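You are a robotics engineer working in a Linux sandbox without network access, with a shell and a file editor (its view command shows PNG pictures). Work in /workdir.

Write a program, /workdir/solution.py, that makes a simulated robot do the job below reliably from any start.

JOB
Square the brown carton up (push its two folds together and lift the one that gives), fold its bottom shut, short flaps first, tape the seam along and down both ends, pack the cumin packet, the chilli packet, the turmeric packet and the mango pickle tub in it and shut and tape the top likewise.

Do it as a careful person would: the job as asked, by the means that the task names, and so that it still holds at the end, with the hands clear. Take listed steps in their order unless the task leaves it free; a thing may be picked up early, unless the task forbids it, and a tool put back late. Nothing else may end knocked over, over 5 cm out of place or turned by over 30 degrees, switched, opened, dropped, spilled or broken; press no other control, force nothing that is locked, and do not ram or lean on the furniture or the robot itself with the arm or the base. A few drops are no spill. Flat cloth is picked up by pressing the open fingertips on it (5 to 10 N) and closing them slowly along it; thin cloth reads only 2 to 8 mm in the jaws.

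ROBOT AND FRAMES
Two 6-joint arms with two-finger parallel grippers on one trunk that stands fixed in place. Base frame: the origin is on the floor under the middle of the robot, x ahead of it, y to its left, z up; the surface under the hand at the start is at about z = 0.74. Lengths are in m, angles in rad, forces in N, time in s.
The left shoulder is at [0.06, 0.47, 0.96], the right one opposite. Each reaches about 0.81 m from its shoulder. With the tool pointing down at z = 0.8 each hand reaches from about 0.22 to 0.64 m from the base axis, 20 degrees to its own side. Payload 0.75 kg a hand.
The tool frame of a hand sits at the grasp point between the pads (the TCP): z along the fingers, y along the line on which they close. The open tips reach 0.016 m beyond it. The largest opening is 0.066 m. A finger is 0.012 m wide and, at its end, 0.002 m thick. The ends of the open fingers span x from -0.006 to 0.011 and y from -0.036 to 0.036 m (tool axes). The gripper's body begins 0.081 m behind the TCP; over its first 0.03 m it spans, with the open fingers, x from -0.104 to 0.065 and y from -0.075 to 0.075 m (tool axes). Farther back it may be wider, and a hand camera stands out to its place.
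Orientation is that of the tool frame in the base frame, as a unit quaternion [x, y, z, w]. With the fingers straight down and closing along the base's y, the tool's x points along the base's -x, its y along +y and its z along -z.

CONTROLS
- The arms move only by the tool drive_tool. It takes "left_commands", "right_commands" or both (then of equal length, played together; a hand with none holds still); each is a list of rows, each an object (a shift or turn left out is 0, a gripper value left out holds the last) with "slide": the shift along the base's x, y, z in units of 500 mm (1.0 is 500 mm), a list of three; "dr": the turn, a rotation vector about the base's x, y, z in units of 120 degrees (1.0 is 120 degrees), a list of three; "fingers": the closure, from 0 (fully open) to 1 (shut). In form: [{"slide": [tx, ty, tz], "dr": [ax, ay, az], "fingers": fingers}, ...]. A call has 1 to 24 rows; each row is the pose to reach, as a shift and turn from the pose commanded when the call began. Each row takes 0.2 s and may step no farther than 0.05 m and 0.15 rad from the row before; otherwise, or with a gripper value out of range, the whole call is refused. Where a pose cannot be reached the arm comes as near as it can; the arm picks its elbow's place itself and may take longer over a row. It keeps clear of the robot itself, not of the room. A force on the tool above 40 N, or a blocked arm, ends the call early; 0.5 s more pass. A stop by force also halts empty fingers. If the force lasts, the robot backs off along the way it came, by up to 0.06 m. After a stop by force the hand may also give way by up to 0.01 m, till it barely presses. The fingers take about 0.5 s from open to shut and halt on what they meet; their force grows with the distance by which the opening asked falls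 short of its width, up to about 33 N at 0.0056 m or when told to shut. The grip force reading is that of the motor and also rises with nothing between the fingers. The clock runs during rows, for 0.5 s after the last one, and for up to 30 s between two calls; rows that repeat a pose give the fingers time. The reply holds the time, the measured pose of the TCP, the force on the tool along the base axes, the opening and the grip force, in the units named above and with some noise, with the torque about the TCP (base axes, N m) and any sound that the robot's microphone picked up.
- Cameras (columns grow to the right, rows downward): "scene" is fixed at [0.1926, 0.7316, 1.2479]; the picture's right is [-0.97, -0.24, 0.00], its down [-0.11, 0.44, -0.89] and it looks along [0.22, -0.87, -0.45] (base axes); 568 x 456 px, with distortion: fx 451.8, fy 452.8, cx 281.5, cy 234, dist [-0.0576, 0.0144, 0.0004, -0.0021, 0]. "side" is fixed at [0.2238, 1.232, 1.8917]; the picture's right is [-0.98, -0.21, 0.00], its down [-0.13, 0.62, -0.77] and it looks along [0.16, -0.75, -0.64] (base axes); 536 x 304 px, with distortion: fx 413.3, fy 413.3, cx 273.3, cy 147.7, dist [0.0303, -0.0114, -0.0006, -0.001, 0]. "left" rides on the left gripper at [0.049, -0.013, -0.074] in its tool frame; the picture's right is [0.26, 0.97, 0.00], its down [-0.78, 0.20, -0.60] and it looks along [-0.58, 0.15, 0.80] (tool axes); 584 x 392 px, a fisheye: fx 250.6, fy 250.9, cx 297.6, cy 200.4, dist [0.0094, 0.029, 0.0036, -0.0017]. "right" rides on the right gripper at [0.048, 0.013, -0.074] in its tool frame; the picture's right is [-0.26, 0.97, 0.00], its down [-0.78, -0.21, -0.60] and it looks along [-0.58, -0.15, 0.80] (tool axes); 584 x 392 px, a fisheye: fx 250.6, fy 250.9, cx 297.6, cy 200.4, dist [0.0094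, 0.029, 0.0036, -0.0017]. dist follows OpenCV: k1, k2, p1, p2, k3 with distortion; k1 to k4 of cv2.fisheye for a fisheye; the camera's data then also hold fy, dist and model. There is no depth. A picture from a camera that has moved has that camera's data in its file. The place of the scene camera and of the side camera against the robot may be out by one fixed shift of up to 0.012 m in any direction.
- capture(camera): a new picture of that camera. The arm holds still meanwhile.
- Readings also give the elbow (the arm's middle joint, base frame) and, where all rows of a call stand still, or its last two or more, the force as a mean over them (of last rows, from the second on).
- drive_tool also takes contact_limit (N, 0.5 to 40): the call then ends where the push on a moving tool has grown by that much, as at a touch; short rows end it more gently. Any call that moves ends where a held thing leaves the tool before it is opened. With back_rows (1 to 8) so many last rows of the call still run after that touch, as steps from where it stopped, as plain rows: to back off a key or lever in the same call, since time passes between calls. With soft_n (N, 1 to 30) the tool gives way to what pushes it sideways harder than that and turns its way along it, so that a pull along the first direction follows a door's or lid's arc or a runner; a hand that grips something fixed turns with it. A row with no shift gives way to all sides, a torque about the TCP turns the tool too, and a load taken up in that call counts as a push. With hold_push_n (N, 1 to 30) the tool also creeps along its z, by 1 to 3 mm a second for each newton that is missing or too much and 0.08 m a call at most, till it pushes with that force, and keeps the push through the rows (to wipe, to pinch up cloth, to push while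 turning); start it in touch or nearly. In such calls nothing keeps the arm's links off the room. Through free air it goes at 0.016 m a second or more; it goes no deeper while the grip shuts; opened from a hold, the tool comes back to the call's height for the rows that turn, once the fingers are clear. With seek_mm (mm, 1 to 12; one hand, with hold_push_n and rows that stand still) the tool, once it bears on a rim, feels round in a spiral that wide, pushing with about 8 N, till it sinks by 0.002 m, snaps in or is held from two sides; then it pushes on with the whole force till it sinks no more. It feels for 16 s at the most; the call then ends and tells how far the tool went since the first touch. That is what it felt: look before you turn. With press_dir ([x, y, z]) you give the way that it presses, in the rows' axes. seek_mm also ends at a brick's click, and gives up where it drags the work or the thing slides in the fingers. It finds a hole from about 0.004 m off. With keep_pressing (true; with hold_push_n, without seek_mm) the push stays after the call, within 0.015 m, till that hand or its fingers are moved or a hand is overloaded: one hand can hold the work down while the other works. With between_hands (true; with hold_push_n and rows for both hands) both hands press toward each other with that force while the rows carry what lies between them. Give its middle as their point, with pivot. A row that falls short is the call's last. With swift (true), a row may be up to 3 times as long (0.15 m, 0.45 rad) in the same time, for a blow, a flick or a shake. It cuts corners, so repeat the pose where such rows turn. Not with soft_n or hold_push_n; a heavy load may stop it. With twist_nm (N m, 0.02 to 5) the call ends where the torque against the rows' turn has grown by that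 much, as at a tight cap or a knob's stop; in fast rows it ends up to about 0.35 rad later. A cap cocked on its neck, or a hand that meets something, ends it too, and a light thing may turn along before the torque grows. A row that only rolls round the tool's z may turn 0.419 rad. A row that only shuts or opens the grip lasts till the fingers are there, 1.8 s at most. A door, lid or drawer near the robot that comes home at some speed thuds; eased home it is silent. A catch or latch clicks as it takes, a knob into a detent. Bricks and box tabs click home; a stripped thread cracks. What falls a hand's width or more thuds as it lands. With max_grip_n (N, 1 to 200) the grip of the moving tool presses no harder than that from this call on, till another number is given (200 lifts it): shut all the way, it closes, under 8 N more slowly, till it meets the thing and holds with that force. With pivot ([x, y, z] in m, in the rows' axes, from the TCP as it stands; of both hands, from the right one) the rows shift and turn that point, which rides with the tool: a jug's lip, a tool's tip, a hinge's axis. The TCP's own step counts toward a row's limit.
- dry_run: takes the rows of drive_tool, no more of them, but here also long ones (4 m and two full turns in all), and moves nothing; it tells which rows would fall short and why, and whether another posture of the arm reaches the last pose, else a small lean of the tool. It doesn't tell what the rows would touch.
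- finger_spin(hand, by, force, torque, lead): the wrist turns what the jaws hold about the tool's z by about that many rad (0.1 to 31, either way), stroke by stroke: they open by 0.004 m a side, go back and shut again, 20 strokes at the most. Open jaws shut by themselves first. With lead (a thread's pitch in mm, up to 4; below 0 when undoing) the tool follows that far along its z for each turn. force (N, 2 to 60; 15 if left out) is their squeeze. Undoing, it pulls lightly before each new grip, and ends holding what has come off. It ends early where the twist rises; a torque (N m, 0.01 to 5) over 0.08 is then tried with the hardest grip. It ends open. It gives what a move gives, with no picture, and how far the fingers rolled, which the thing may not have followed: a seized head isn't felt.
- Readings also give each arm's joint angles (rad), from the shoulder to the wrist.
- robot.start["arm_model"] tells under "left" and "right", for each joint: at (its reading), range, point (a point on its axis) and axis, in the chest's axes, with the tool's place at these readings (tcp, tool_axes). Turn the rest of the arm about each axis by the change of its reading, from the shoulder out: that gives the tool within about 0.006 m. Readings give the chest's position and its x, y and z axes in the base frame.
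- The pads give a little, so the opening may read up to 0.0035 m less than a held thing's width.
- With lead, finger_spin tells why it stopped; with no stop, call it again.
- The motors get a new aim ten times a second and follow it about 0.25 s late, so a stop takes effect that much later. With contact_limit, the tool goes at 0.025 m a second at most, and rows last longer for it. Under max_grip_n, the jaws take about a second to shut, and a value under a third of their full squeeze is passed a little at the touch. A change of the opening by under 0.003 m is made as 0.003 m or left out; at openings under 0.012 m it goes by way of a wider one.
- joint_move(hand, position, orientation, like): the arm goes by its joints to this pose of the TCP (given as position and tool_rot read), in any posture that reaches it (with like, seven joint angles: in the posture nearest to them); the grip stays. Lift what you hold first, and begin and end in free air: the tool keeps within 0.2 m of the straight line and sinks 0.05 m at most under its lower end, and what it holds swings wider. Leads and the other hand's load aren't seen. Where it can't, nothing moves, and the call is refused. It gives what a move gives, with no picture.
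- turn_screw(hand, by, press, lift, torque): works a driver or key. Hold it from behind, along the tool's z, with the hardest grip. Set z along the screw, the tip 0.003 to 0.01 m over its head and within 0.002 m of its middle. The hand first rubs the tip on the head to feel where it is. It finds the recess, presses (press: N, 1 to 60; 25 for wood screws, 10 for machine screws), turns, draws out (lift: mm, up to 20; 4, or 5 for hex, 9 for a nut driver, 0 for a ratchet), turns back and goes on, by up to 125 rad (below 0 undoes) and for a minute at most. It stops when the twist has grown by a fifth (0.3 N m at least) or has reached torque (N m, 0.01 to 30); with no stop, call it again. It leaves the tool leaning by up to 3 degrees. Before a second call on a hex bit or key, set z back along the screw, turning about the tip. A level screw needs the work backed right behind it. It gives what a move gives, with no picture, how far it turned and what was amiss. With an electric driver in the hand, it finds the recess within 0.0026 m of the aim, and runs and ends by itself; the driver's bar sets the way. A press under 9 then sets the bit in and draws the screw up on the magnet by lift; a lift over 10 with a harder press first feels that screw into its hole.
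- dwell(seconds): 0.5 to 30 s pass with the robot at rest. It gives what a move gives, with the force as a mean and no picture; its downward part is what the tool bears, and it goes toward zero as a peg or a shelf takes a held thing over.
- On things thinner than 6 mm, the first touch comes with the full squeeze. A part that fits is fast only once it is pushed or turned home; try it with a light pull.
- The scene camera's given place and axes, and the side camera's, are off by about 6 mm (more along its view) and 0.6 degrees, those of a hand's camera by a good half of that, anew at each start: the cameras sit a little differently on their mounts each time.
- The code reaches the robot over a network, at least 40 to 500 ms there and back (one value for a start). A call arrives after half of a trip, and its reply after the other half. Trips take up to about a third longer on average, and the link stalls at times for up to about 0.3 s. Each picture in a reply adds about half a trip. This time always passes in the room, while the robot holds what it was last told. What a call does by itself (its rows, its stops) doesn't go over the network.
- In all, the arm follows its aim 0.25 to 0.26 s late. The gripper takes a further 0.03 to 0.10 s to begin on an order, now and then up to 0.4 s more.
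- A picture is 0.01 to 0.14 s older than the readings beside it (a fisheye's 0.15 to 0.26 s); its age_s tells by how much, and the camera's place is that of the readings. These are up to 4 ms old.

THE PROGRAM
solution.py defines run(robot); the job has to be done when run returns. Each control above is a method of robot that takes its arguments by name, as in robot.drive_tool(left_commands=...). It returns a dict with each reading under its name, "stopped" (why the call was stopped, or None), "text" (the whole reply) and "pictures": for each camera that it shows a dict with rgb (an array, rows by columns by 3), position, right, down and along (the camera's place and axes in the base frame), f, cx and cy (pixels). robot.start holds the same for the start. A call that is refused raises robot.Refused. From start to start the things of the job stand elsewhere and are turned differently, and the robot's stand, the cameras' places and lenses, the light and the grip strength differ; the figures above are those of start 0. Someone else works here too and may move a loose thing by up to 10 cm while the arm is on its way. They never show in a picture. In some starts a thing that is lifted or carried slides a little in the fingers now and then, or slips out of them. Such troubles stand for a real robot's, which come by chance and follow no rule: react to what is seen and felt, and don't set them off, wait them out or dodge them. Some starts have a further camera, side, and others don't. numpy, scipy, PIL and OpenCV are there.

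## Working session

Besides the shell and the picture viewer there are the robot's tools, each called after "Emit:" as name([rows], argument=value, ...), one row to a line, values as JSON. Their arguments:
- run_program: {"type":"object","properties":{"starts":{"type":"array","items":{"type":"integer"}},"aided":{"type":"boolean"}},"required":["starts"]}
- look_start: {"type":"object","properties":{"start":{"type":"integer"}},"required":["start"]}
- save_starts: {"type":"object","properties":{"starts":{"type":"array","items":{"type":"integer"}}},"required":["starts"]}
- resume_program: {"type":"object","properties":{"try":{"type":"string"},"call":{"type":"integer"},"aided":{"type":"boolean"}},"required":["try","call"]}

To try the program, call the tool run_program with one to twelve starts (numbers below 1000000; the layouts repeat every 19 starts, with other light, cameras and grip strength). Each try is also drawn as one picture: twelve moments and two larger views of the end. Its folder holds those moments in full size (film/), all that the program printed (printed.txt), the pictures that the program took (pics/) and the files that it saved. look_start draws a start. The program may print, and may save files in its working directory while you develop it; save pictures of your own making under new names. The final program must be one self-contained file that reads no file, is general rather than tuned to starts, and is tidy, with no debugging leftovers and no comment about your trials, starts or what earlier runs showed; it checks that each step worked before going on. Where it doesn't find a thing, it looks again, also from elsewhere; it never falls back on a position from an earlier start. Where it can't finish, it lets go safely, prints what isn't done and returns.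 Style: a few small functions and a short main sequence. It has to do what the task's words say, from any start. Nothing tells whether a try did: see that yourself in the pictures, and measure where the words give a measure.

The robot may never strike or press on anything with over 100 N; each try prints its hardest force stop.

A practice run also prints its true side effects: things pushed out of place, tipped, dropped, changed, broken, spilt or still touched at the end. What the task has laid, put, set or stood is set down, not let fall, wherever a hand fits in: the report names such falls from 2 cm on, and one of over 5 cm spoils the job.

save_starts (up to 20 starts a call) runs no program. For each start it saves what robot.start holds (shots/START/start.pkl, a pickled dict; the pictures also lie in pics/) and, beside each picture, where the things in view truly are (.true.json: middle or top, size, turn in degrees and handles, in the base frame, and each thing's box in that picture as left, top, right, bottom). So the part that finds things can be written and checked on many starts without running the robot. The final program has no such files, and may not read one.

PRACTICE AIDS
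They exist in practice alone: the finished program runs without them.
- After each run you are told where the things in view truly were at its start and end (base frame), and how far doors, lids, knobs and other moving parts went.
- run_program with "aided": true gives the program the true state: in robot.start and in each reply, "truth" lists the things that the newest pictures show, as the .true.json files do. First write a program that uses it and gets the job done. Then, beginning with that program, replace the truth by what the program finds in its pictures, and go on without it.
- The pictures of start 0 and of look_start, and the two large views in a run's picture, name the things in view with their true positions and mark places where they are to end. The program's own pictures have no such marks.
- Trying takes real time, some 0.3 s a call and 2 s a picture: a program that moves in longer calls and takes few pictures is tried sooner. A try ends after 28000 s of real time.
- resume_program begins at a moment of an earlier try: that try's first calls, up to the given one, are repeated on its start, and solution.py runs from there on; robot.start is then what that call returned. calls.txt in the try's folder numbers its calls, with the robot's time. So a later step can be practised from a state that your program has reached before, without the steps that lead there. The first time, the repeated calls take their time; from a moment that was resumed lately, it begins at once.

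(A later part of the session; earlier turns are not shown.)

```bash
cd /workdir; cat src/10_motion.py
```

```text
from itertools import product

import cv2
import numpy as np
from scipy.linalg import block_diag
from scipy.optimize import least_squares
from scipy.spatial import cKDTree
from scipy.spatial.transform import Rotation

HANDS = ('left', 'right')
TABLE = 0.74
X, Y, Z = np.eye(3)


class Failed(Exception):
    """A step that could not be done."""


# ---------------------------------------------------------------- geometry

def unit(v):
    v = np.asarray(v, float)
    return v / np.linalg.norm(v, axis=-1, keepdims=True)


def turn(axis, degrees):
    return Rotation.from_rotvec(np.radians(degrees) * np.asarray(axis, float)).as_matrix()


def rotmat(v):
    return Rotation.from_rotvec(v).as_matrix()


def rotvec(R):
    return Rotation.from_matrix(R).as_rotvec()


def frame(z, y):
    """Tool axes with the fingers along z, closing along y."""
    z = unit(z)
    y = unit(y - z * np.dot(y, z))
    return np.column_stack([np.cross(y, z), y, z])


def wrap(angle):
    return (angle + np.pi) % (2 * np.pi) - np.pi


# ---------------------------------------------------------------- arm model

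SIDE = {'left': -1.0, 'right': 1.0}
UPPER, UPPER_BEND, FOREARM, HAND = 0.30585, 0.19595, 0.3, 0.1997
JOINT_LOW = np.array([-3.05, -1.81, 0.22, -3.05, -1.83, -3.05])
JOINT_HIGH = np.array([3.05, 1.22, 3.10, 3.05, 2.19, 3.05])
JOINT_STEP = np.array([0.08, 0.09, 0.1, 0.14, 0.13, 0.14])
JOINT_PLAY = np.array([0.0044, 0.012, 0.009, 0.003, 0.003, 0.005])
JOINT_SAG = np.array([0.0, 0.044, 0.023, 0.066, 0.054, 0.017])
JOINT_STIFFNESS = np.array([68.0, 220.0, 260.0, 120.0, 150.0, 40.0])

# The errors to be found: each camera's shift and turn on its mount, and for the hands the offsets of the joints.
BIAS = {'left': slice(0, 12), 'right': slice(12, 24), 'scene': slice(24, 30), 'side': slice(30, 36)}
BIAS_SPREAD = np.repeat([0.003, 0.005, 0.02, 0.045] * 2 + [0.009, 0.01] * 2, 3)


def shoulder(hand):
    return np.array([0.06, -0.47 * SIDE[hand], 0.96])


def about_z(a):
    c, s = np.cos(a), np.sin(a)
    return np.array([[c, -s, 0], [s, c, 0], [0, 0, 1.0]])


def about_y(a):
    c, s = np.cos(a), np.sin(a)
    return np.array([[c, 0, s], [0, 1.0, 0], [-s, 0, c]])


def chain(hand, q):
    """Tool pose, and the axis and a point of each joint."""
    s, base = SIDE[hand], shoulder(hand)
    waist = about_z(s * q[0])
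    elbow = base + UPPER * (waist @ about_y(q[1] + UPPER_BEND))[:, 2]
    forearm = waist @ about_y(q[1] + q[2])
    wrist = elbow + FOREARM * forearm[:, 2]
    rolled = forearm @ about_z(s * q[3])
    R = rolled @ about_y(q[4]) @ about_z(s * q[5])
    axes = np.array([s * Z, waist[:, 1], waist[:, 1], s * forearm[:, 2], rolled[:, 1], s * R[:, 2]])
    return wrist + HAND * R[:, 2], R, axes, np.array([base, base, elbow, wrist, wrist, wrist])


def joints_for(hand, p, R, like=None):
    """Joint angles for a tool pose (nearest to like), or None if it is too far."""
    s, w = SIDE[hand], p - HAND * R[:, 2] - shoulder(hand)
    heading, out = np.arctan2(w[1], w[0]), np.hypot(w[0], w[1])
    cosine = (w @ w - UPPER ** 2 - FOREARM ** 2) / (2 * UPPER * FOREARM)
    if abs(cosine) > 1:
        return None
    bend = np.arccos(cosine)
    lean = np.arctan2(out, w[2]) - np.arctan2(FOREARM * np.sin(bend), UPPER + FOREARM * cosine)
    M = (about_z(heading) @ about_y(lean + bend)).T @ R
    roll, spin = np.arctan2(M[1, 2], M[0, 2]), np.arctan2(M[2, 1], -M[2, 0])
    pitch = np.arccos(np.clip(M[2, 2], -1, 1))
    arm = [s * heading, lean - UPPER_BEND, bend + UPPER_BEND]
    q = np.array(arm + [s * roll, pitch, s * spin])
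    like = np.array(arm + [0, 0.3, 0]) if like is None else like
    return min((q, other_wrist(q)), key=lambda q: np.abs(q - like).sum())


def in_reach(hand, p, R):
    """The pose, drawn level toward the shoulder as far as the arm needs."""
    w = p - HAND * R[:, 2] - shoulder(hand)
    return p - unit(w * [1, 1, 0]) * max(0, np.hypot(*w[:2]) - np.sqrt(0.585 ** 2 - w[2] ** 2)), R


def other_wrist(q):
    return np.array([*q[:3], wrap(q[3] + np.pi), -q[4], wrap(q[5] + np.pi)])


def joint_margin(q):
    return -1.0 if q is None else np.minimum(q - JOINT_LOW, JOINT_HIGH - q).min()


def straightened(hand, a, b, count):
    """Postures from a to b in which the wrist's joints turn evenly and the tool keeps to a straight line."""
    path = np.linspace(a, b, count + 1)[1:]
    for q, wanted in zip(path, np.linspace(chain(hand, a)[0], chain(hand, b)[0], count + 1)[1:]):
        for _ in range(6):
            p, _, axes, points = chain(hand, q)
            J = np.cross(axes[:3], p - points[:3])
            q[:3] += np.linalg.solve(J @ J.T + 0.002 * np.eye(3), J @ (wanted - p))
            q[:] = np.clip(q, JOINT_LOW + [0, 0, 0.2, 0, 0, 0], JOINT_HIGH)
    return path


def sag(hand, q):
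    """How far the joints give under the hand's weight."""
    _, R, axes, points = chain(hand, q)
    weight_at = points[3] + 0.1 * R[:, 2] - 0.012 * R[:, 0]
    return JOINT_SAG * np.einsum('ij,ij->i', np.cross(weight_at - points, -Z), axes)


def give(hand, q, push, at):
    """How far the joints give when a point of the tool pushes with this force."""
    p, R, axes, points = chain(hand, q)
    return np.einsum('ij,ij->i', np.cross(p + R @ at - points, push), axes) / JOINT_STIFFNESS


class Arm:
    """Turns wanted tool poses into commands that allow for the joints' play and sag."""

    def __init__(self, hand, reply):
        self.hand, self.offset = hand, np.zeros(6)
        self.read(reply)
        self.play = np.zeros(6)
        self.shift, self.twist = np.zeros(3), np.eye(3)
        self.carry()
        self.rest()

    def carry(self, weight=0.0, centre=0 * Z, tip=0 * Z):
        """Notes the weight in the hand, where it acts and with which point it pushes (tool axes)."""
        self.weight, self.centre, self.tip = weight, centre, tip

    def droop(self, q):
        return sag(self.hand, q) - give(self.hand, q, self.weight * Z, self.centre)

    def read(self, reply):
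        get = lambda key: np.array(reply[f'{self.hand}_{key}'], float)
        self.joints = np.delete(get('joint angles'), 2)
        self.p, self.R = chain(self.hand, self.joints + self.offset)[:2]
        self.force, self.opening = get('force'), float(get('opening'))

    def correct(self, offset):
        """Takes new errors of the joints' readings; the arm stays where it is."""
        self.q, self.offset = self.q + offset - self.offset, offset
        self.p, self.R = chain(self.hand, self.joints + offset)[:2]
        self.aim = (*self.pose_at(self.q)[:2], self.aim[2])

    def rest(self):
        """Takes the pose that is read as the wanted one."""
        self.aim, self.q = (self.p, self.R, np.zeros(3)), self.joints + self.offset
        self.sent = chain(self.hand, self.joints - self.droop(self.q))[:2]

    def solve(self, p, R, like):
        q = joints_for(self.hand, p + self.shift, self.twist @ R, like)
        if q is None:
            raise Failed(f'the {self.hand} hand cannot reach {np.round(p, 3)}')
        return q

    def rows_to(self, p, R):
        """How many rows the joints need for a short step."""
        return int(np.clip(np.ceil((np.abs(self.solve(p, R, self.q) - self.q) / JOINT_STEP).max() / 1.5), 1, 8))

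    def command(self, p, R, push):
        self.aim, q = (p, R, push), self.solve(p, R, self.q)
        self.play = np.clip(self.play + 5 * (q - self.q), -JOINT_PLAY, JOINT_PLAY)
        self.q = q
        return chain(self.hand, q - self.offset + self.play - self.droop(q) + give(self.hand, q, push, self.tip))[:2]

    def posture(self, p, R, like, bend=0):
        """Joint angles for a pose, the wrist bent to the side that bend's sign gives, or else as near to like as can be."""
        q = self.solve(p, R, like)
        return other_wrist(q) if joint_margin(q) < 0 or q[4] * bend < 0 else q

    def pose_at(self, q):
        p, R = chain(self.hand, q)[:2]
        return p - self.shift, self.twist.T @ R, np.zeros(3)

    def learn(self):
        """Takes what a move through free air fell short into the next commands."""
        self.shift = np.clip(self.shift + self.aim[0] - self.p, -0.03, 0.03)
        self.twist = rotmat(np.clip(rotvec(self.aim[1] @ self.R.T @ self.twist), -0.12, 0.12))
        q = joints_for(self.hand, self.aim[0] + self.shift, self.twist @ self.aim[1], self.q)
        self.q = self.q if q is None else q

    def error(self):
        return np.linalg.norm(self.aim[0] - self.p)


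class Rig:
    """Both arms and the cameras."""

    def __init__(self, robot):
        self.robot, self.reply, self.heard = robot, robot.start, ''
        self.arm = {hand: Arm(hand, robot.start) for hand in HANDS}
        self.bias, self.certainty = np.zeros(len(BIAS_SPREAD)), np.diag(BIAS_SPREAD ** -2.0)

    def calibrate(self, bias, certainty):
        self.bias, self.certainty = bias, certainty
        for hand, arm in self.arm.items():
            arm.correct(bias[BIAS[hand]][6:])

    def take(self, reply):
        self.reply = reply
        for arm in self.arm.values():
            arm.read(reply)

    def send(self, poses, fingers, options):
        rows = {}
        for hand, path in poses.items():
            p0, R0 = self.arm[hand].sent
            rows[f'{hand}_commands'] = [dict(slide=((p - p0) / 0.5).tolist(), dr=(rotvec(R @ R0.T) / np.radians(120)).tolist())
                                        for p, R in path]
            if hand in fingers:
                closures = np.atleast_1d(fingers[hand])
                for row, closure in zip(rows[f'{hand}_commands'], np.linspace(closures[0], closures[-1], len(path))):
                    row['fingers'] = float(closure)
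        self.take(self.robot.drive_tool(**rows, **options))
        self.heard += self.reply['text'].partition('heard:')[2].split('\n')[0]
        for hand, path in poses.items():
            self.arm[hand].sent = path[-1]

    def follow(self, paths, fingers={}, free=True, **options):
        """Plays equally long lists of close poses; returns why it was stopped, or None."""
        poses = {hand: [] for hand in paths}
        for k in range(len(next(iter(paths.values())))):
            count = max(self.arm[hand].rows_to(*path[k][:2]) for hand, path in paths.items())
            for hand, path in paths.items():
                poses[hand] += [self.arm[hand].command(*pose) for pose in between(self.arm[hand].aim, path[k], count)]
        poses = subdivide(poses, {hand: self.arm[hand].sent for hand in poses})
        for k in range(0, len(next(iter(poses.values()))), 24):
            self.send({hand: path[k:k + 24] for hand, path in poses.items()}, fingers, options)
            if self.reply['stopped'] or 'out of reach' in self.reply['text']:
                for hand in poses:
                    self.arm[hand].rest()
                return self.reply['stopped'] or 'out of reach'
        for hand in paths if free is True else free or ():
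            self.arm[hand].learn()

    def move(self, left=None, right=None, fingers={}, step=0.035, spin=0.11, **options):
        """Straight moves through poses (position, axes[, push]); None keeps the last; two hands go in step."""
        ways = {hand: way for hand, way in zip(HANDS, (left, right)) if way}
        last = {hand: self.arm[hand].aim for hand in ways}
        paths = {hand: [] for hand in ways}
        for k in range(max(map(len, ways.values()))):
            goal = {hand: [old if new is None else np.asarray(new, float)
                           for old, new in zip(last[hand], (*way[min(k, len(way) - 1)], np.zeros(3)))]
                    for hand, way in ways.items()}
            count = max(steps_between(last[hand], goal[hand], step, spin) for hand in ways)
            for hand in ways:
                paths[hand] += between(last[hand], goal[hand], count)
            last = goal
        return self.follow(paths, fingers, **options)

    def travel(self, left=None, right=None, fingers={}, bend=0, **options):
        """Like move, but the wrist's joints turn evenly: for changes of posture in free air."""
        ways = {hand: way for hand, way in zip(HANDS, (left, right)) if way}
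        last = {hand: self.arm[hand].q for hand in ways}
        paths = {hand: [] for hand in ways}
        for k in range(max(map(len, ways.values()))):
            goal = {hand: self.arm[hand].posture(*way[min(k, len(way) - 1)][:2], last[hand], bend) for hand, way in ways.items()}
            count = max(1, *(int(np.ceil((np.abs(goal[hand] - last[hand]) / JOINT_STEP).max())) for hand in ways))
            for hand in ways:
                paths[hand] += [self.arm[hand].pose_at(q) for q in straightened(hand, last[hand], goal[hand], count)]
            last = goal
        return self.follow(paths, fingers, **options)

    def go(self, hand, *way, fingers=None, **options):
        return self.move(**{hand: way or [(None, None)]}, fingers={} if fingers is None else {hand: fingers}, **options)

    def look(self, camera):
        picture = self.robot.capture(camera=camera)['pictures'][camera]
        return Camera(picture, camera, self.arm[camera].joints if camera in HANDS else None, self.bias)


def steps_between(a, b, step, spin):
    far = max(np.linalg.norm(b[0] - a[0]) / step, np.linalg.norm(rotvec(b[1] @ a[1].T)) / spin,
              *(np.linalg.norm(new - old) / 5 for old, new in zip(a[2:], b[2:])))
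    return max(1, int(np.ceil(far - 1e-6)))


def between(a, b, count):
    v = rotvec(b[1] @ a[1].T)
    return [(a[0] + (b[0] - a[0]) * t, rotmat(v * t) @ a[1], *(old + (new - old) * t for old, new in zip(a[2:], b[2:])))
            for t in np.arange(1, count + 1) / count]


def subdivide(paths, last):
    """Splits the rows that are longer than the controller takes."""
    out = {hand: [] for hand in paths}
    for k in range(len(next(iter(paths.values())))):
        count = max(steps_between(last[hand], path[k], 0.049, 0.147) for hand, path in paths.items())
        for hand, path in paths.items():
            out[hand] += between(last[hand], path[k], count)
        last = {hand: path[k] for hand, path in paths.items()}
    return out
```

```bash
cd /workdir; cat src/20_camera.py src/30_carton.py; cat dev/dbg.py dev/h.py dev/h2.py
```

```text
# ---------------------------------------------------------------- pictures

class Camera:
    """A picture with the place, axes and lens of the camera that took it."""

    def __init__(self, picture, name='scene', joints=None, bias=BIAS_SPREAD * 0):
        self.rgb, self.name, self.joints = picture['rgb'], name, joints
        axes = Rotation.from_matrix(np.column_stack([picture[k] for k in ('right', 'down', 'along')])).as_matrix()
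        p, R = self.carrier(0)
        self.mount = R.T @ (picture['position'] - p), R.T @ axes
        self.p, self.R = self.pose(bias)
        self.f = np.array([picture['f'], picture.get('fy', picture['f'])])
        self.centre = np.array([picture['cx'], picture['cy']])
        self.k, self.fisheye = np.array(picture.get('dist', np.zeros(5)), float), picture.get('model') == 'fisheye'
        smooth = cv2.GaussianBlur(self.rgb.astype(np.float32), (0, 0), 0.7)
        self.light = smooth.max(2)
        self.tint = -np.diff(np.log(smooth + 4), axis=2)

    def carrier(self, offset):
        return (np.zeros(3), np.eye(3)) if self.joints is None else chain(self.name, self.joints + offset)[:2]

    def pose(self, bias):
        own = bias[BIAS[self.name]]
        p, R = self.carrier(own[6:])
        return p + R @ (self.mount[0] + own[:3]), R @ rotmat(own[3:6]) @ self.mount[1]

    def slack(self, bias):
        """How the camera shifts and turns with each of the errors."""
        (p, R), result = self.pose(bias), np.zeros((6, len(bias)))
        for k in range(len(bias))[BIAS[self.name]]:
            q, Q = self.pose(bias + 1e-5 * np.eye(len(bias))[k])
            result[:, k] = np.append(q - p, rotvec(Q @ R.T)) / 1e-5
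        return result

    def pixels(self, local):
        """Where points, given in the camera's axes, show."""
        k = self.k
        if self.fisheye:
            r = np.hypot(local[..., 0], local[..., 1]) + 1e-12
            angle = np.arctan2(r, local[..., 2])
            xy = local[..., :2] * (angle * np.polyval([*k[3::-1], 1], np.minimum(angle ** 2, 3)) / r)[..., None]
        else:
            x, y = np.moveaxis(local[..., :2] / np.maximum(local[..., 2:], 1e-3), -1, 0)
            r2 = np.minimum(x * x + y * y, 2)
            scale = np.polyval([k[4], k[1], k[0], 1], r2)
            xy = np.stack([x * scale + 2 * k[2] * x * y + k[3] * (r2 + 2 * x * x),
                           y * scale + 2 * k[3] * x * y + k[2] * (r2 + 2 * y * y)], -1)
        return xy * self.f + self.centre

    def project(self, points):
        return self.pixels((np.asarray(points, float) - self.p) @ self.R)

    def sample(self, image, pixels):
        """Values of an image at a list or grid of pixels, zero beyond its border."""
        grid = np.atleast_3d(np.asarray(pixels, np.float32).T).T.reshape(-1, np.shape(pixels)[-2], 2)
        values = cv2.remap(np.asarray(image, np.float32), grid[..., 0], grid[..., 1], cv2.INTER_LINEAR)
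        return values.reshape(np.shape(pixels)[:-1] + np.shape(image)[2:])

    def rays(self, pixels):
        flat = (np.reshape(pixels, (-1, 2)) - self.centre) / self.f
        if self.fisheye:
            angle = r = np.hypot(*flat.T) + 1e-12
            for _ in range(8):
                angle = r / np.polyval([*self.k[3::-1], 1], angle ** 2)
            local = np.column_stack([flat * (np.sin(angle) / r)[:, None], np.cos(angle)])
        else:
            local = np.column_stack([cv2.undistortPoints(flat[:, None], np.eye(3), self.k)[:, 0], np.ones(len(flat))])
        return (unit(local) @ self.R.T).reshape(*np.shape(pixels)[:-1], 3)

    def on_plane(self, pixels, z):
        rays = self.rays(pixels)
        return self.p + rays * ((z - self.p[2]) / rays[..., 2])[..., None]


class Outline:
    """The border of the pixels of one tint in a picture."""

    def __init__(self, camera, likeness):
        self.camera, self.likeness = camera, likeness
        inside = (likeness > 0).astype(np.uint8)
        rows, columns = np.nonzero(inside > cv2.erode(inside, np.ones((3, 3), np.uint8)))
        soft = cv2.GaussianBlur(np.clip(likeness, -1, 1), (0, 0), 1.2)
        slope = np.column_stack([cv2.Sobel(soft, cv2.CV_32F, *d)[rows, columns] / 8 for d in ((1, 0), (0, 1))])
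        steep = np.linalg.norm(slope, axis=1)
        keep = steep > 0.1
        self.normals = -slope[keep] / steep[keep, None]
        beyond = np.clip(soft[rows, columns][keep] / steep[keep], -1.5, 1.5)
        self.points = np.column_stack([columns, rows])[keep] + self.normals * beyond[:, None]

    def match(self, pixels, normals, gate):
        """For each pixel the nearest border point that faces the same way, and whether it lies within the gate."""
        if not len(self.points):
            return pixels, np.zeros(len(pixels), bool)
        far, index = cKDTree(np.hstack([self.points, self.normals * gate * 2])).query(np.hstack([pixels, normals * gate * 2]))
        return self.points[index], far < gate


# ---------------------------------------------------------------- fitting shapes made of blocks

WOBBLE = np.repeat([0.0012, 0.004], 3)


def block(centre, axes, size):
    """A block as a 3 x 4 array: its half edges and its centre."""
    return np.column_stack([np.asarray(axes) * np.asarray(size) / 2, centre])


def placed(blocks, p, R):
    return R @ blocks + np.outer(p, [0, 0, 0, 1])


def struck(blocks, origin, points):
    """Whether the rays from origin through the points meet a block."""
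    inverse = np.linalg.inv(blocks[:, :, :3])
    start = np.einsum('bij,bj->bi', inverse, origin - blocks[:, :, 3])[:, None]
    way = (points - origin) @ inverse.transpose(0, 2, 1) + 1e-12
    near, far = (-np.sign(way) - start) / way, (np.sign(way) - start) / way
    return (np.maximum(near.max(2), 0) < far.min(2)).any(0)


def silhouette(blocks, origin):
    """Points of the blocks' outline as seen from origin: block, place on it, and outward direction."""
    index, spots, along = [], [], []
    for b, axis, one, other in product(range(len(blocks)), range(3), (-1, 1), (-1, 1)):
        count = int(np.linalg.norm(blocks[b, :, axis]) / 0.003)
        spots += [[*np.roll([t, one, other], axis), 1] for t in (np.arange(count) * 2 + 1) / max(count, 1) - 1]
        index, along = index + [b] * count, along + [blocks[b, :, axis]] * count
    index, spots = np.array(index), np.array(spots)
    points = np.einsum('nij,nj->ni', blocks[index], spots)
    side = unit(np.cross(points - origin, along))
    free = [sum(struck(blocks, origin, points + side * s * d) for d in (0.0004, 0.004)) == 0 for s in (1, -1)]
    keep = free[0] != free[1]
    return index[keep], spots[keep], (side * np.where(free[0], 1, -1)[:, None])[keep]


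def misfit(outline, blocks, changes, gate):
    """How far the blocks' outline lies from the picture's, and how that changes with the shape and the camera."""
    camera = outline.camera
    index, spots, side = silhouette(blocks, camera.p)
    points = np.einsum('nij,nj->ni', blocks[index], spots)
    pixels = camera.project(points)
    slope = (camera.project(points[:, None] + 1e-4 * np.eye(3)) - pixels[:, None]) / 1e-4
    along = np.einsum('ni,nij->nj', np.cross(side, points - camera.p), slope)
    normals = unit(along[:, ::-1] * [1, -1])
    normals *= np.sign(np.einsum('ni,nij,nj->n', side, slope, normals))[:, None]
    found, near = outline.match(pixels, normals, gate)
    pull = np.einsum('nij,nj->ni', slope, normals)
    by_shape = np.einsum('ni,knij,nj->nk', pull, changes[:, index], spots)
    by_camera = -np.hstack([pull, np.cross(points - camera.p, pull)])
    return ((found - pixels) * normals).sum(1)[near], by_shape[near], by_camera[near], near.mean()


def fit(rig, shape, guess, spread, outlines, gates=(24, 16, 11, 8, 6, 4, 3, 3), learn=False):
    """Fits shape(values) and the cameras' errors to outlines; gives the values and the share of the outline found."""
    guess, spread = np.asarray(guess, float), np.asarray(spread, float)
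    n, m = len(guess), len(guess) + len(rig.bias)
    start = np.concatenate([guess, rig.bias, np.zeros(6 * len(outlines))])
    prior = block_diag(np.diag(spread ** -2), rig.certainty, *[np.diag(WOBBLE ** -2)] * len(outlines))
    x, slacks = start.copy(), [outline.camera.slack(rig.bias) for outline in outlines]
    for gate in gates:
        blocks = shape(x[:n])
        changes = np.array([(shape(x[:n] + step) - blocks) / step.sum() for step in np.diag(spread / 100)])
        rows, gaps, shares = [], [], []
        for k, outline in enumerate(outlines):
            (p, R), wobble = outline.camera.pose(x[n:m]), x[m:].reshape(-1, 6)[k]
            outline.camera.p, outline.camera.R = p + wobble[:3], rotmat(wobble[3:]) @ R
            gap, by_shape, by_camera, share = misfit(outline, blocks, changes, gate)
            rows.append(np.hstack([by_shape, by_camera @ slacks[k], np.kron(np.eye(len(outlines))[k], by_camera)]))
            gaps, shares = gaps + [gap], shares + [share]
        J, gap, step = np.vstack(rows), np.concatenate(gaps), x * 0
        for _ in range(4):
            weighted = J.T / (max(gate / 2, 2) ** 2 + 9 * (gap - J @ step) ** 2)
            certainty = weighted @ J + prior
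            step = np.linalg.solve(certainty, weighted @ gap + prior @ (start - x))
        x += step
    if learn:
        rig.calibrate(x[n:m], np.linalg.inv(np.linalg.inv(certainty)[n:m, n:m]))
    return x[:n], np.array(shares)


# ---------------------------------------------------------------- the carton's shape

LENGTH, WIDTH, HEIGHT, FLAP, CARD = 0.21, 0.15, 0.101, 0.076, 0.0035


def carton_blocks(corner=90.0, upper=(0, 0, 0, 0), lower=(0, 0, 0, 0)):
    """Walls and flaps about the carton's middle, the seam along x; flaps in the order -y, +x, +y, -x."""
    long, short = X * LENGTH, turn(Z, corner) @ X * WIDTH
    blocks = []
    for k, (edge, middle) in enumerate(((long, -short / 2), (short, long / 2), (-long, short / 2), (-short, -long / 2))):
        along, size = unit(edge), np.linalg.norm(edge)
        out = np.cross(along, Z)
        middle = middle + out * CARD / 2
        blocks.append(block(middle, np.column_stack([along, out, Z]), (size + CARD, CARD, HEIGHT)))
        for end, angle in ((Z, np.radians(upper[k])), (-Z, np.radians(lower[k]))):
            way = end * np.cos(angle) - out * np.sin(angle)
            hinge = middle + end * (HEIGHT / 2 - 0.004 * (k % 2))
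            blocks.append(block(hinge + way * FLAP / 2, np.column_stack([along, np.cross(along, way), way]), (size - 0.005, CARD, FLAP)))
    return np.array(blocks)


def lying_carton(p, yaw, corner=2.0):
    """The carton on its lower long wall, whose middle is at p."""
    R = turn(Z, yaw) @ np.column_stack([-Y, Z, -X])
    return placed(carton_blocks(corner), np.append(p[:2], TABLE + CARD) + R @ turn(Z, corner) @ X * WIDTH / 2, R)
# ---- development logging (never part of the final program)
import pickle, traceback
def say(*a):
    with open('say.txt', 'a') as f: print(*a, file=f)
def r3(x, n=3): return np.round(np.asarray(x, float), n).tolist()
RIG = []; LOG = []; TRUTH = {}; NCALL = [0]
def _note(o):
    for t in o.get('truth') or []: TRUTH[t['name'].replace('brown carton ', '')] = dict(t, n=NCALL[0])
def _extra(o):
    return ' | '.join(l for l in o['text'].split('\n') if not l.startswith(('left_', 'right_', 'chest', 'time_s', 'left joints', 'right joints', 'stops so far', 'truth', 'heard')))[:230]
def tline():
    c = TRUTH.get('brown carton')
    if not c: return ''
    return f"C {c['centre']} {c['yaw']:.0f} {c.get('tilt')} " + ' '.join(f"{''.join(w[0] for w in k.split())}={v['now']:.1f}" for k, v in sorted(TRUTH.items()) if 'now' in v and v['n'] == NCALL[0] and (abs(v['now']) > 3.5) and abs(v['now'] - 89) > 2 and k not in ('back wall', 'right wall'))
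class Spy:
    def __init__(s, robot): s.r = robot; s.start = robot.start; s.Refused = robot.Refused; _note(robot.start)
    def __getattr__(s, name):
        def call(**kw):
            o = getattr(s.r, name)(**kw); NCALL[0] += 1; _note(o)
            LOG.append(dict(n=NCALL[0], name=name, kw=kw, o={k: v for k, v in o.items() if k != 'pictures'}, pic=(o.get('pictures') or {}).get(kw.get('camera')), cam=kw.get('camera'), bias=RIG[0].bias if RIG else None))
            return o
        return call
_follow = Rig.follow
def _logged(s, paths, fingers={}, free=True, **options):
    aims = {h: v[-1] for h, v in paths.items()}
    n0 = len(s.heard); out = _follow(s, paths, fingers, free, **options)
    line = f"#{NCALL[0]} {s.reply['time_s']:.0f}s"
    for h in HANDS if BOTH[0] else aims:
        p, R = aims.get(h, s.arm[h].aim)[:2]
        a = s.arm[h]
        line += f" {h[0].upper()} {r3(p)} e{r3((a.p - p) * 1000, 0)} {np.degrees(np.linalg.norm(rotvec(a.R @ R.T))):.0f}d F{r3(a.force, 0)} o{a.opening*1000:.0f}".replace('.0,', ',').replace('.0]', ']').replace(', ', ',')
    _state(s); LOG[-1]['TRUTH'] = dict(TRUTH)
    if not QUIET[0]: say(line, tline(), _extra(s.reply), s.heard[n0:])
    return out
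Rig.follow = _logged
def _state(rig):
    LOG[-1]['state'] = {h: dict(a.__dict__) for h, a in rig.arm.items()}; MEMO['bias'] = rig.bias, rig.certainty
    LOG[-1]['memo'] = pickle.dumps(MEMO)
MEMO = {}; QUIET = [False]; BOTH = [False]
def note(*a):
    with open("note.txt", "a") as f: print(*a, file=f)
def run(robot):
    if 'RESUME' in globals(): NCALL[0] = RESUME[0]
    rig = Rig(Spy(robot)); RIG.append(rig)
    if 'RESUME' in globals():
        import base64
        st, memo, truth = pickle.loads(base64.b64decode(RESUME[1]))
        MEMO.update(pickle.loads(memo))
        for k, v in truth.items(): TRUTH.setdefault(k, v)
        for h, d in st.items(): rig.arm[h].__dict__.update(d)
        rig.bias, rig.certainty = MEMO.get('bias', (rig.bias, rig.certainty))
        if 'left_position' in robot.start: rig.take(robot.start)
    try: trial(rig)
    except Exception: say(traceback.format_exc()); print(traceback.format_exc()[-300:])
    pickle.dump(LOG, open('log.pkl', 'wb'))
def expect(c, yaw): pass
def lean(hand, t, a=X):
    s = SIDE[hand]; u = np.cross(Z, a)
    return frame(s * u * np.sin(np.radians(t)) - Z * np.cos(np.radians(t)), -s * a)
def tipat(p, R, off=np.array([0.0025, 0, 0.016])):
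    return (np.asarray(p) - R @ off, R)
def cpos():
    c = np.array(TRUTH['brown carton']['centre']); c[2] = TABLE; return c
def drag(rig, goal):
    for _ in range(3):
        c = cpos(); yaw = TRUTH['brown carton']['yaw'] + 90; d = goal - c
        if np.linalg.norm(d) < 0.012 and abs(yaw) < 3: return
        def poses(c, yaw, dz):
            a = turn(Z, yaw) @ X; u = np.cross(Z, a)
            return [tipat(c + u * 0.05 + Z * (0.008 + dz), lean('left', 20, a))], [tipat(c - u * 0.10 + Z * (0.012 + dz), lean('right', 20, a))]
        rig.move(*poses(c, yaw, 0.06), fingers={'left': 0.3, 'right': 0.3})
        rig.move(*poses(c, yaw, 0.012))
        rig.move(*poses(c, yaw, -0.001), free=False, step=0.01)
        rig.move(*poses(goal + unit(d) * 0.008, 0, -0.001), free=False, step=0.012, spin=0.05)
        rig.move(*poses(goal, 0, 0.04), free=False)
def edge_pose(hand, kind, t, w, fold, gap, z):
    """pose whose lowest fingertip corner is at height z and whose pushing tip is gap outside the fold"""
    s = SIDE[hand]
    R = lean(hand, t) if kind == 'a' else frame(s * Y * np.sin(np.radians(t)) - Z * np.cos(np.radians(t)), Y)
    C = np.array([[x, y, 0.016] for x in (-0.006, 0.011) for y in (-w / 2 - 0.003, -w / 2, w / 2, w / 2 + 0.003)]) @ R.T
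    low = C[:, 2].min(); near = C[C[:, 2] < low + 0.009]
    return np.array([fold[0], fold[1] - s * gap - s * (s * near[:, 1]).max(), TABLE + z - low]), R
def vee(c, alpha, t, w, b, out=0.0, down=0.0):
    """right hand: lower fingertip on the right wall, b from the fold"""
    a, t = np.radians(alpha), np.radians(t)
    tip = c + np.array([0, -0.105 - (0.15 - b) * np.cos(a) - out * np.sin(a), 0.003 + (0.15 - b) * np.sin(a) - out * np.cos(a) - down])
    R = frame(Y * np.sin(t) - Z * np.cos(t), Y)
    return tip - R @ [0.0025, -w / 2, 0.016], R
def feel_down(rig, hands, step=0.003, most=0.03):
    """lowers the hands in small steps till each bears on something"""
    todo = list(hands)
    for _ in range(int(most / step)):
        rig.move(**{h: [(rig.arm[h].aim[0] - Z * step, None)] for h in todo}, free=False)
        todo = [h for h in todo if not (rig.arm[h].p[2] - rig.arm[h].aim[0][2] > 0.0015 and rig.arm[h].force[2] > 9)]
        if not todo: return True
```

```bash
cd /workdir; cat dev/s1.py dev/s2.py dev/s3.py
```

```text
def fold_at(alpha):
    a = np.radians(alpha)
    return np.array([0, -0.15 * np.cos(a), 0.15 * np.sin(a)])
def arc_push(alpha, force):
    d = Y * 0.21 - fold_at(alpha)
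    return unit(d) * force
def open_up(rig):
    gy = TRUTH['blue tape gun']['centre'][1]
    QUIET[0] = True; drag(rig, np.array([0.335, gy + 0.35, TABLE])); BOTH[0] = True
    c = cpos(); l, r = rig.arm['left'], rig.arm['right']
    L = lambda gap, z: [edge_pose('left', 'u', 45, 0, c + Y * 0.105, gap, z)]
    Rr = lambda gap, z: [edge_pose('right', 'a', 31, 0, c - Y * 0.255, gap, z)]
    rig.move(L(0.008, 0.04), Rr(0.010, 0.05), fingers={'left': 1, 'right': 1})
    rig.move(L(0.008, 0.009), Rr(0.010, 0.009), step=0.015)
    feel_down(rig, HANDS)
    z = r.p[2] - Rr(0, 0)[0][0][2] + 0.001
    rig.move(None, Rr(0.010, z + 0.001), free=False)
    rig.go('right', *Rr(0.006, z), step=0.004)
    for k in range(8):
        rig.go('right', (r.aim[0] + Y * 0.008 + Z * (Rr(0, z)[0][0][2] - r.p[2]) * 0.6, None), free=False, step=0.004)
        if r.aim[0][1] - r.p[1] > 0.007: break
    hinge = r.p - fold_at(2); QUIET[0] = False
    rig.move([(None, None, -Y * 10)], [(r.p, None, Y * 15)], free=False)
    for al, f in ((10, 20), (20, 18), (35, 15), (50, 14)):
        rig.move([(None, None, -Y * f * 0.7)], [(hinge + fold_at(al), None, arc_push(al, f))], free=False, step=0.008)
    MEMO['hinge'] = hinge; MEMO['stop'] = l.aim[:2]
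    return hinge

def square(rig):
    hinge = open_up(rig); l, r = rig.arm['left'], rig.arm['right']; R0 = r.aim[1]
    rig.move([(None, None, -Y * 4)], [(hinge + fold_at(al), None, arc_push(al, 7)) for al in (60, 70, 80, 88)], free=False, step=0.014)
    rig.move([(None, None)], [(hinge + fold_at(90), None, Y * 4 - Z * 11)], free=False, step=0.014)
    B = hinge + R0 @ [-0.005, 0, 0.016]; MEMO['B'] = B; say('B', r3(B), r3(cpos() + [0, -0.105, 0.0035]))
    Rl = frame(-Y * np.sin(np.radians(36)) - Z * np.cos(np.radians(36)), Y)
    top = lambda al, dz: tipat(np.array([B[0], B[1] + 0.075, TABLE + 0.007 + dz]) + fold_at(al), Rl)
    rig.go('left', (l.aim[0] + Y * 0.02 + Z * 0.015, None), (l.aim[0] + Y * 0.05 + Z * 0.17, None), top(94, 0.03), top(94, 0.012))
    feel_down(rig, ['left'])
    dz = l.p[2] - top(90, 0)[0][2]
    rig.move([(*top(al, dz), -Z * 8) for al in (100, 104)], [(hinge + fold_at(al), None, Y * 3 - Z * 3) for al in (96, 100)], free=False, step=0.012)
    rig.go('right', (r.p + [0, -0.02, 0.015], None), (r.p + [0, -0.1, 0.05], None), free=False)
    BOTH[0] = False
    rig.go('left', *[(*top(al, dz), -Z * 8) for al in (112, 120, 128, 136)], free=False, step=0.012)
    rig.robot.dwell(seconds=3)
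    rig.go('left', *[(*top(al, dz + up), -Z * f) for al, up, f in ((125, 0, 4), (112, 0, 3), (100, 0.002, 0), (94, 0.008, 0), (94, 0.04, 0))], free=False, step=0.016)
    note('rest', TRUTH['left wall']['now'], r3(cpos()))
def clamp_pose(hand, mid, half, roll, yaw=0):
    s = SIDE[hand]; Q = turn(Z, yaw)
    R = Q @ turn(Y, roll - 60) @ frame(s * Y, s * Z)
    return tipat(mid - Q @ Y * s * half, R)
def stand_up(rig):
    l, r = rig.arm['left'], rig.arm['right']
    al = TRUTH['left wall']['now']; yaw = TRUTH['brown carton']['yaw'] + 90
    mid = cpos() + Z * 0.09 - Y * 0.087 / np.tan(np.radians(al))
    P = lambda mid, half, roll, yaw=0, f=0: [[(*clamp_pose(h, mid, half, roll, yaw), turn(Z, yaw) @ Y * SIDE[h] * f)] for h in HANDS]
    BOTH[0] = True
    rig.move(*P(mid + Z * 0.12, 0.15, 0, yaw), fingers={'left': 0, 'right': 0})
    rig.move(*P(mid, 0.135, 0, yaw))
    rig.move(*P(mid, 0.106, 0, yaw, 8), free=False, step=0.008)
    high = mid + Z * 0.085
    rig.move(*P(mid + Z * 0.03, 0.106, 0, yaw, 8), free=False, step=0.015)
    rig.move(*P(high, 0.106, 25, 0, 8), free=False, step=0.015)
    rig.move(*P(high, 0.106, 90, 0, 8), free=False, step=0.015)
    low = np.array([0.35, high[1] - 0.03, TABLE + 0.1255])
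    rig.move(*P(low + Z * 0.012, 0.106, 90, 0, 8), free=False, step=0.015)
    rig.move(*P(low - Z * 0.002, 0.106, 90, 0, 8), free=False, step=0.005)
    rig.move(*P(low, 0.15, 90, 0, 0), free=False, step=0.01)
def flap_pose(hand, hinge, inward, angle, radius, t, off=0.0):
    a = np.radians(angle)
    along, normal = Z * np.cos(a) + inward * np.sin(a), Z * np.sin(a) - inward * np.cos(a)
    R = frame(inward * np.sin(np.radians(t)) - Z * np.cos(np.radians(t)), np.cross(Z, inward))
    C = np.array([[-0.005, 0, 0.016], [0.010, 0, 0.016]]) @ R.T
    return hinge + along * radius + normal * (0.0035 + off) - C[np.argmin(C @ normal)], R
def flaps(): return {k.replace(' flap', ''): round(v['now']) for k, v in TRUTH.items() if 'flap' in k and abs(v['now']) > 2}
def box():
    t = TRUTH['inside']
    return np.array(t['top']) * [1, 1, 0], t['yaw']
def swing(rig, goal):
    c, yaw = box(); by = -(yaw + 180); by = (by + 180) % 360 - 180
    pose = lambda c, a, z: (c + turn(Z, a) @ Y * 0.0765 + Z * z, turn(Z, a) @ frame(-Z, Y))
    rig.move([(rig.arm['left'].p * [1, 1, 0] + Z * 1.05, None), pose(c, -by, 1.03)], [([0.33, -0.25, 1.02], frame(-Z, Y))], fingers={'left': 0.3})
    rig.go('left', pose(c, -by, 0.975), step=0.015)
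    rig.go('left', fingers=1, free=False)
    rig.go('left', *[pose(c + (goal - c) * t, -by * (1 - t), 0.977) for t in np.linspace(0.1, 1, 10)], free=False, step=0.015, spin=0.08)
    rig.go('left', fingers=0.3, free=False)
    rig.go('left', pose(goal, 0, 1.03))
def long_flaps(rig, rim, hold=3):
    c, yaw = box(); u = turn(Z, (yaw + 90) % 180 - 90) @ Y
    def go(L, **k):
        Q = [[flap_pose(h, c + Z * rim - u * SIDE[h] * 0.075, u * SIDE[h], a, 0.046, 47, off) for h in HANDS] for a, off in L]
        return rig.move([q[0] for q in Q], [q[1] for q in Q], **k)
    rig.move([(flap_pose('left', c + Z * 1.0 + u * 0.075, -u, 0, 0.046, 47, 0.04))], [(flap_pose('right', c + Z * 1.0 - u * 0.075, u, 0, 0.046, 47, 0.04))], fingers={'left': 1, 'right': 1})
    go([(0, 0.02)])
    for L in ([(0, 0.003), (15, 0)], [(30, 0), (45, 0)], [(60, 0), (75, 0), (92, -0.002)]):
        if go(L, free=False, step=0.01): break
    rig.robot.dwell(seconds=hold); a = flaps()
    go([(70, 0), (50, 0.005), (30, 0.02)], free=False, step=0.015); note('long', a, flaps())
def touching(R, point, normal, w=0.0):
    """pose whose fingertips touch the plane through point from the side of normal"""
    C = np.array([[x, y, 0.0] for x in (-0.0075, 0.0075) for y in (-w / 2 - 0.003, w / 2 + 0.003)]) @ R.T
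    return tipat(point - normal * (C @ normal).min(), R)
def axes_of(yaw, near):
    s = turn(Z, yaw) @ X
    return s * np.sign(s @ near)
def short_flaps(rig, rim, most=138, hold=3):
    c, yaw = box(); s = axes_of(yaw, Y); a = np.cross(s, Z)
    def pose(h, angle, off=0.0, radius=0.048):
        inward = s * SIDE[h]; f = np.radians(angle)
        along, normal = Z * np.cos(f) + inward * np.sin(f), Z * np.sin(f) - inward * np.cos(f)
        t = np.radians(np.interp(angle, [0, 45, 125], [42, 36, 22]))
        R = turn(s, -12) @ frame(inward * np.sin(t) - Z * np.cos(t), s)
        return touching(R, c + Z * (rim - 0.004) - inward * 0.105 + a * 0.02 + along * radius + normal * (0.002 + off), normal)
    go = lambda L, **k: rig.move(*[[pose(h, *l) for l in L] for h in HANDS], **k)
    go([(0, 0.04, 0.06)], fingers={'left': 1, 'right': 1})
    go([(0, 0.015)])
    go([(an,) for an in np.linspace(5, most, 10)], free=False, step=0.013)
    rig.robot.dwell(seconds=hold); held = flaps()
    go([(105,), (85,), (68, 0.004), (60, 0.03), (60, 0.07)], free=False, step=0.02)
    note('short', held, flaps(), box())
def first_long(rig, rim):
    c, yaw = box(); s = axes_of(yaw, Y); a = np.cross(s, Z); c = c + Z * rim
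    hold = lambda z: [tipat(c + a * 0.028 + Z * z, turn(s, 4) @ frame(-Z, s))]
    hinge = c - a * 0.075
    def pinch(angle, depth):
        Q = turn(s, angle)
        return tipat(hinge + Q @ Z * 0.058 - s * (0.101 - depth), Q @ frame(s, -a))
    rig.travel(hold(0.09), [pinch(0, -0.07)], fingers={'left': 0, 'right': 0})
    rig.move(hold(0.045), [pinch(0, -0.02)])
    rig.move(hold(-0.014), None, free=False, step=0.01); say(flaps())
    rig.go('right', pinch(0, 0.018), step=0.015)
    rig.go('right', fingers=1, free=False)
    rig.look('scene')
    rig.go('right', pinch(15, 0.018), pinch(30, 0.018), pinch(45, 0.018), free=False, spin=0.09)
    rig.move(hold(0.09), None, free=False)
    rig.go('right', pinch(60, 0.018), pinch(76, 0.018), free=False, spin=0.09)
    rig.robot.dwell(seconds=3); held = flaps()
    rig.go('right', pinch(60, 0.018), pinch(45, 0.018), free=False)
    rig.go('right', fingers=0.7, free=False)
    rig.go('right', pinch(45, -0.05), free=False)
    note('first', held, flaps(), box())
def swing(rig, goal, rim):
    c, yaw = box(); s = axes_of(yaw, Y); by = np.degrees(np.arctan2(s[0], s[1])) + 90
    pose = lambda c, a, z: (c + turn(Z, a) @ Y * 0.0755 + Z * (rim + z), turn(Z, a) @ frame(-Z, Y))
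    rig.travel([pose(c, -by, 0.105)], [([0.33, -0.25, 1.0], frame(-Z, Y))], fingers={'left': 0.2, 'right': 0})
    rig.go('left', pose(c, -by, 0.062), step=0.015)
    rig.go('left', fingers=1, free=False)
    rig.go('left', *[pose(c + (goal - c) * t, -by * (1 - t), 0.064) for t in np.linspace(0.1, 1, 10)], free=False, step=0.015, spin=0.08)
    rig.go('left', fingers=0.3, free=False)
    rig.go('left', pose(goal, 0, 0.11)); expect(goal, 0)
def long_pose(h, c, u, angle, off=0.0, radius=0.05):
    inward = u * SIDE[h]; f = np.radians(angle)
    along, normal = Z * np.cos(f) + inward * np.sin(f), Z * np.sin(f) - inward * np.cos(f)
    R = frame(inward * np.sin(0.8) - Z * np.cos(0.8), np.cross(Z, inward))
    return touching(R, c - inward * 0.075 + along * radius + normal * (0.002 + off), normal)
def long_flaps(rig, rim):
    c, yaw = box(); u = np.cross(Z, axes_of(yaw, X)); c = c + Z * rim
    P = lambda h, *L: [long_pose(h, c, u, *l) for l in L]
    rig.move(P('left', (0, 0.04, 0.09), (0, 0.02)), P('right', (20, 0.05, 0.07), (30, 0.015)), fingers={'left': 1, 'right': 1})
    rig.go('right', *P('right', (40,), (55,), (70,), (85,)), (*P('right', (90,))[0], -Z * 12), free=False, step=0.015)
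    rig.go('left', *P('left', (0, 0.004), (15,), (30,), (45,), (60,), (75,), (85,)), (*P('left', (90,))[0], -Z * 10), free=False, step=0.012)
    rig.robot.dwell(seconds=2); held = flaps()
    rig.move(*[P(h, (70,), (50, 0.008), (40, 0.05)) for h in HANDS], free=False, step=0.02)
    note('long', held, flaps(), box())
def hold_seam(rig, rim, at=-0.08):
    c, yaw = box(); s = axes_of(yaw, X); u = np.cross(Z, s)
    R = turn(u, -25) @ frame(-Z, u)
    pose = lambda z: touching(R, c + s * at + Z * (rim + 0.002 + z), Z, 0.066)
    rig.go('left', pose(0.08), pose(0.055), fingers=0)
    rig.go('left', pose(0.008), (*pose(0), -Z * 18), free=False, step=0.012)
    note('hold', flaps(), box(), r3(rig.arm['left'].p - pose(0)[0]))
def gunframe(gx, gz):
    gx = unit(gx); gz = unit(gz); return np.column_stack([gx, np.cross(gz, gx), gz])
PHI = 38
IN_GUN = frame([np.sin(np.radians(PHI)), 0, -np.cos(np.radians(PHI))], -Y)
GRIP = np.array([-0.045, -0.017, -0.007]); ROLLER = np.array([0.141, -0.051, 0.0])
def gun_truth():
    t = TRUTH['blue tape gun']; c, h = np.array(t['centre']), np.array(t['handles'][0]); return c, h, t
def gunline():
    t = TRUTH['blue tape gun']; say('   gun', t['centre'], t['yaw'], t['tilt'], t['handles'], {k: v for k, v in TRUTH.items() if 'tape' in k and k != 'blue tape gun'})
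def take_gun(rig):
    t = TRUTH['blue tape gun']; G = turn(Z, t['yaw']); g = np.array(t['centre'])
    p, R = g + G @ GRIP, G @ IN_GUN; MEMO['gun'] = (p, R)
    rig.travel(None, [(p + Z * 0.2, R)], fingers={'right': 0})
    rig.go('right', (p + Z * 0.04, R))
    rig.go('right', (p, R), step=0.015)
    rig.go('right', fingers=1, free=False)
    rig.go('right', (p + Z * 0.03, R), step=0.01)
    rig.go('right', (p + Z * 0.25, R))

def gun_in_hand(rig):
    """roller and gun axes in the tool frame, from the truth"""
    a = rig.arm['right']; c, h, t = gun_truth()
    d = unit(c - h); gy = -unit(a.R[:, 1] - d * (d @ a.R[:, 1])); gz = np.cross(d, gy)
    G = turn(gz, -np.degrees(np.arctan2(0.017, 0.094))) @ np.column_stack([d, gy, gz])
    return a.R.T @ (c + G @ ROLLER - a.p), a.R.T @ G
def roller(rig):
    a = rig.arm['right']; o, G = gun_in_hand(rig); return a.p + a.R @ o, a.R @ G
def gun_at(rig, p, lean=0, push=0 * Z):
    o, G = MEMO['in']; R = turn(Y, -lean) @ gunframe(-Z, -Y) @ G.T
    return np.asarray(p) - R @ o, R, push
def rl(rig):
    p, G = roller(rig); say('    roller', r3(p), 'lean', round(np.degrees(np.arctan2(G[0, 0], -G[2, 0]))), [k for k in TRUTH if 'tape' in k and 'gun' not in k], r3(roller(rig)[0] - rig.arm['right'].p - rig.arm['right'].R @ MEMO['in'][0]))
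def view_pose(target, v, d, y=Y):
    R = frame(-unit(v), y) @ turn(Y, 20)
    return np.asarray(target) + unit(v) * d - R @ [0.049, 0, -0.074], R
PHI = 38; NOSE = np.array([0.15, -0.051, -0.029])
def take_gun(rig):
    t = TRUTH['blue tape gun']; G = turn(Z, t['yaw']); g = np.array(t['centre'])
    p, R = g + G @ GRIP, G @ IN_GUN; MEMO['gun'] = (g, G)
    tipped = lambda a, dz=0, yaw=0: (p + Z * (dz + (turn(Y, a) @ (GRIP - NOSE) - GRIP + NOSE)[2]), turn(Z, yaw) @ G @ turn(Y, a) @ IN_GUN, Z * 3)
    rig.travel(None, [(p + Z * 0.2, R)], fingers={'right': 0})
    rig.go('right', (p + Z * 0.04, R))
    rig.go('right', (p, R), step=0.015)
    rig.go('right', fingers=1, free=False)
    rig.go('right', tipped(10), tipped(25), tipped(40), tipped(55), free=False); gunline(); say(r3(gun_in_hand(rig)[1], 2))
    rig.arm['right'].carry(4.2, IN_GUN.T @ ([0.03, -0.005, -0.005] - GRIP), IN_GUN.T @ (ROLLER - GRIP))
    rig.go('right', tipped(60, 0.04, -10)[:2], tipped(75, 0.12, -50)[:2])
def inspect_near(rig, c):
    l, r = rig.arm['left'], rig.arm['right']
    rig.move([(l.p + [0, 0.01, 0.05], None)], [(r.p + [0.1, -0.2, 0.0], None)], free=False)
    v = [-1, 0.3, 0.7]
    for a in (0, 30, -30, 60, -60, 90, -90):
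        p, R = view_pose(c + [-0.1, 0, 0.89], v, 0.2, turn(unit(v), a) @ np.cross(Z, v) * (-1))
        if joint_margin(joints_for('left', p, R, l.q)) > 0.1: break
    rig.travel([(l.p + Z * 0.05, l.R), (p, R)], fingers={'left': 0}); rig.look('left')
```

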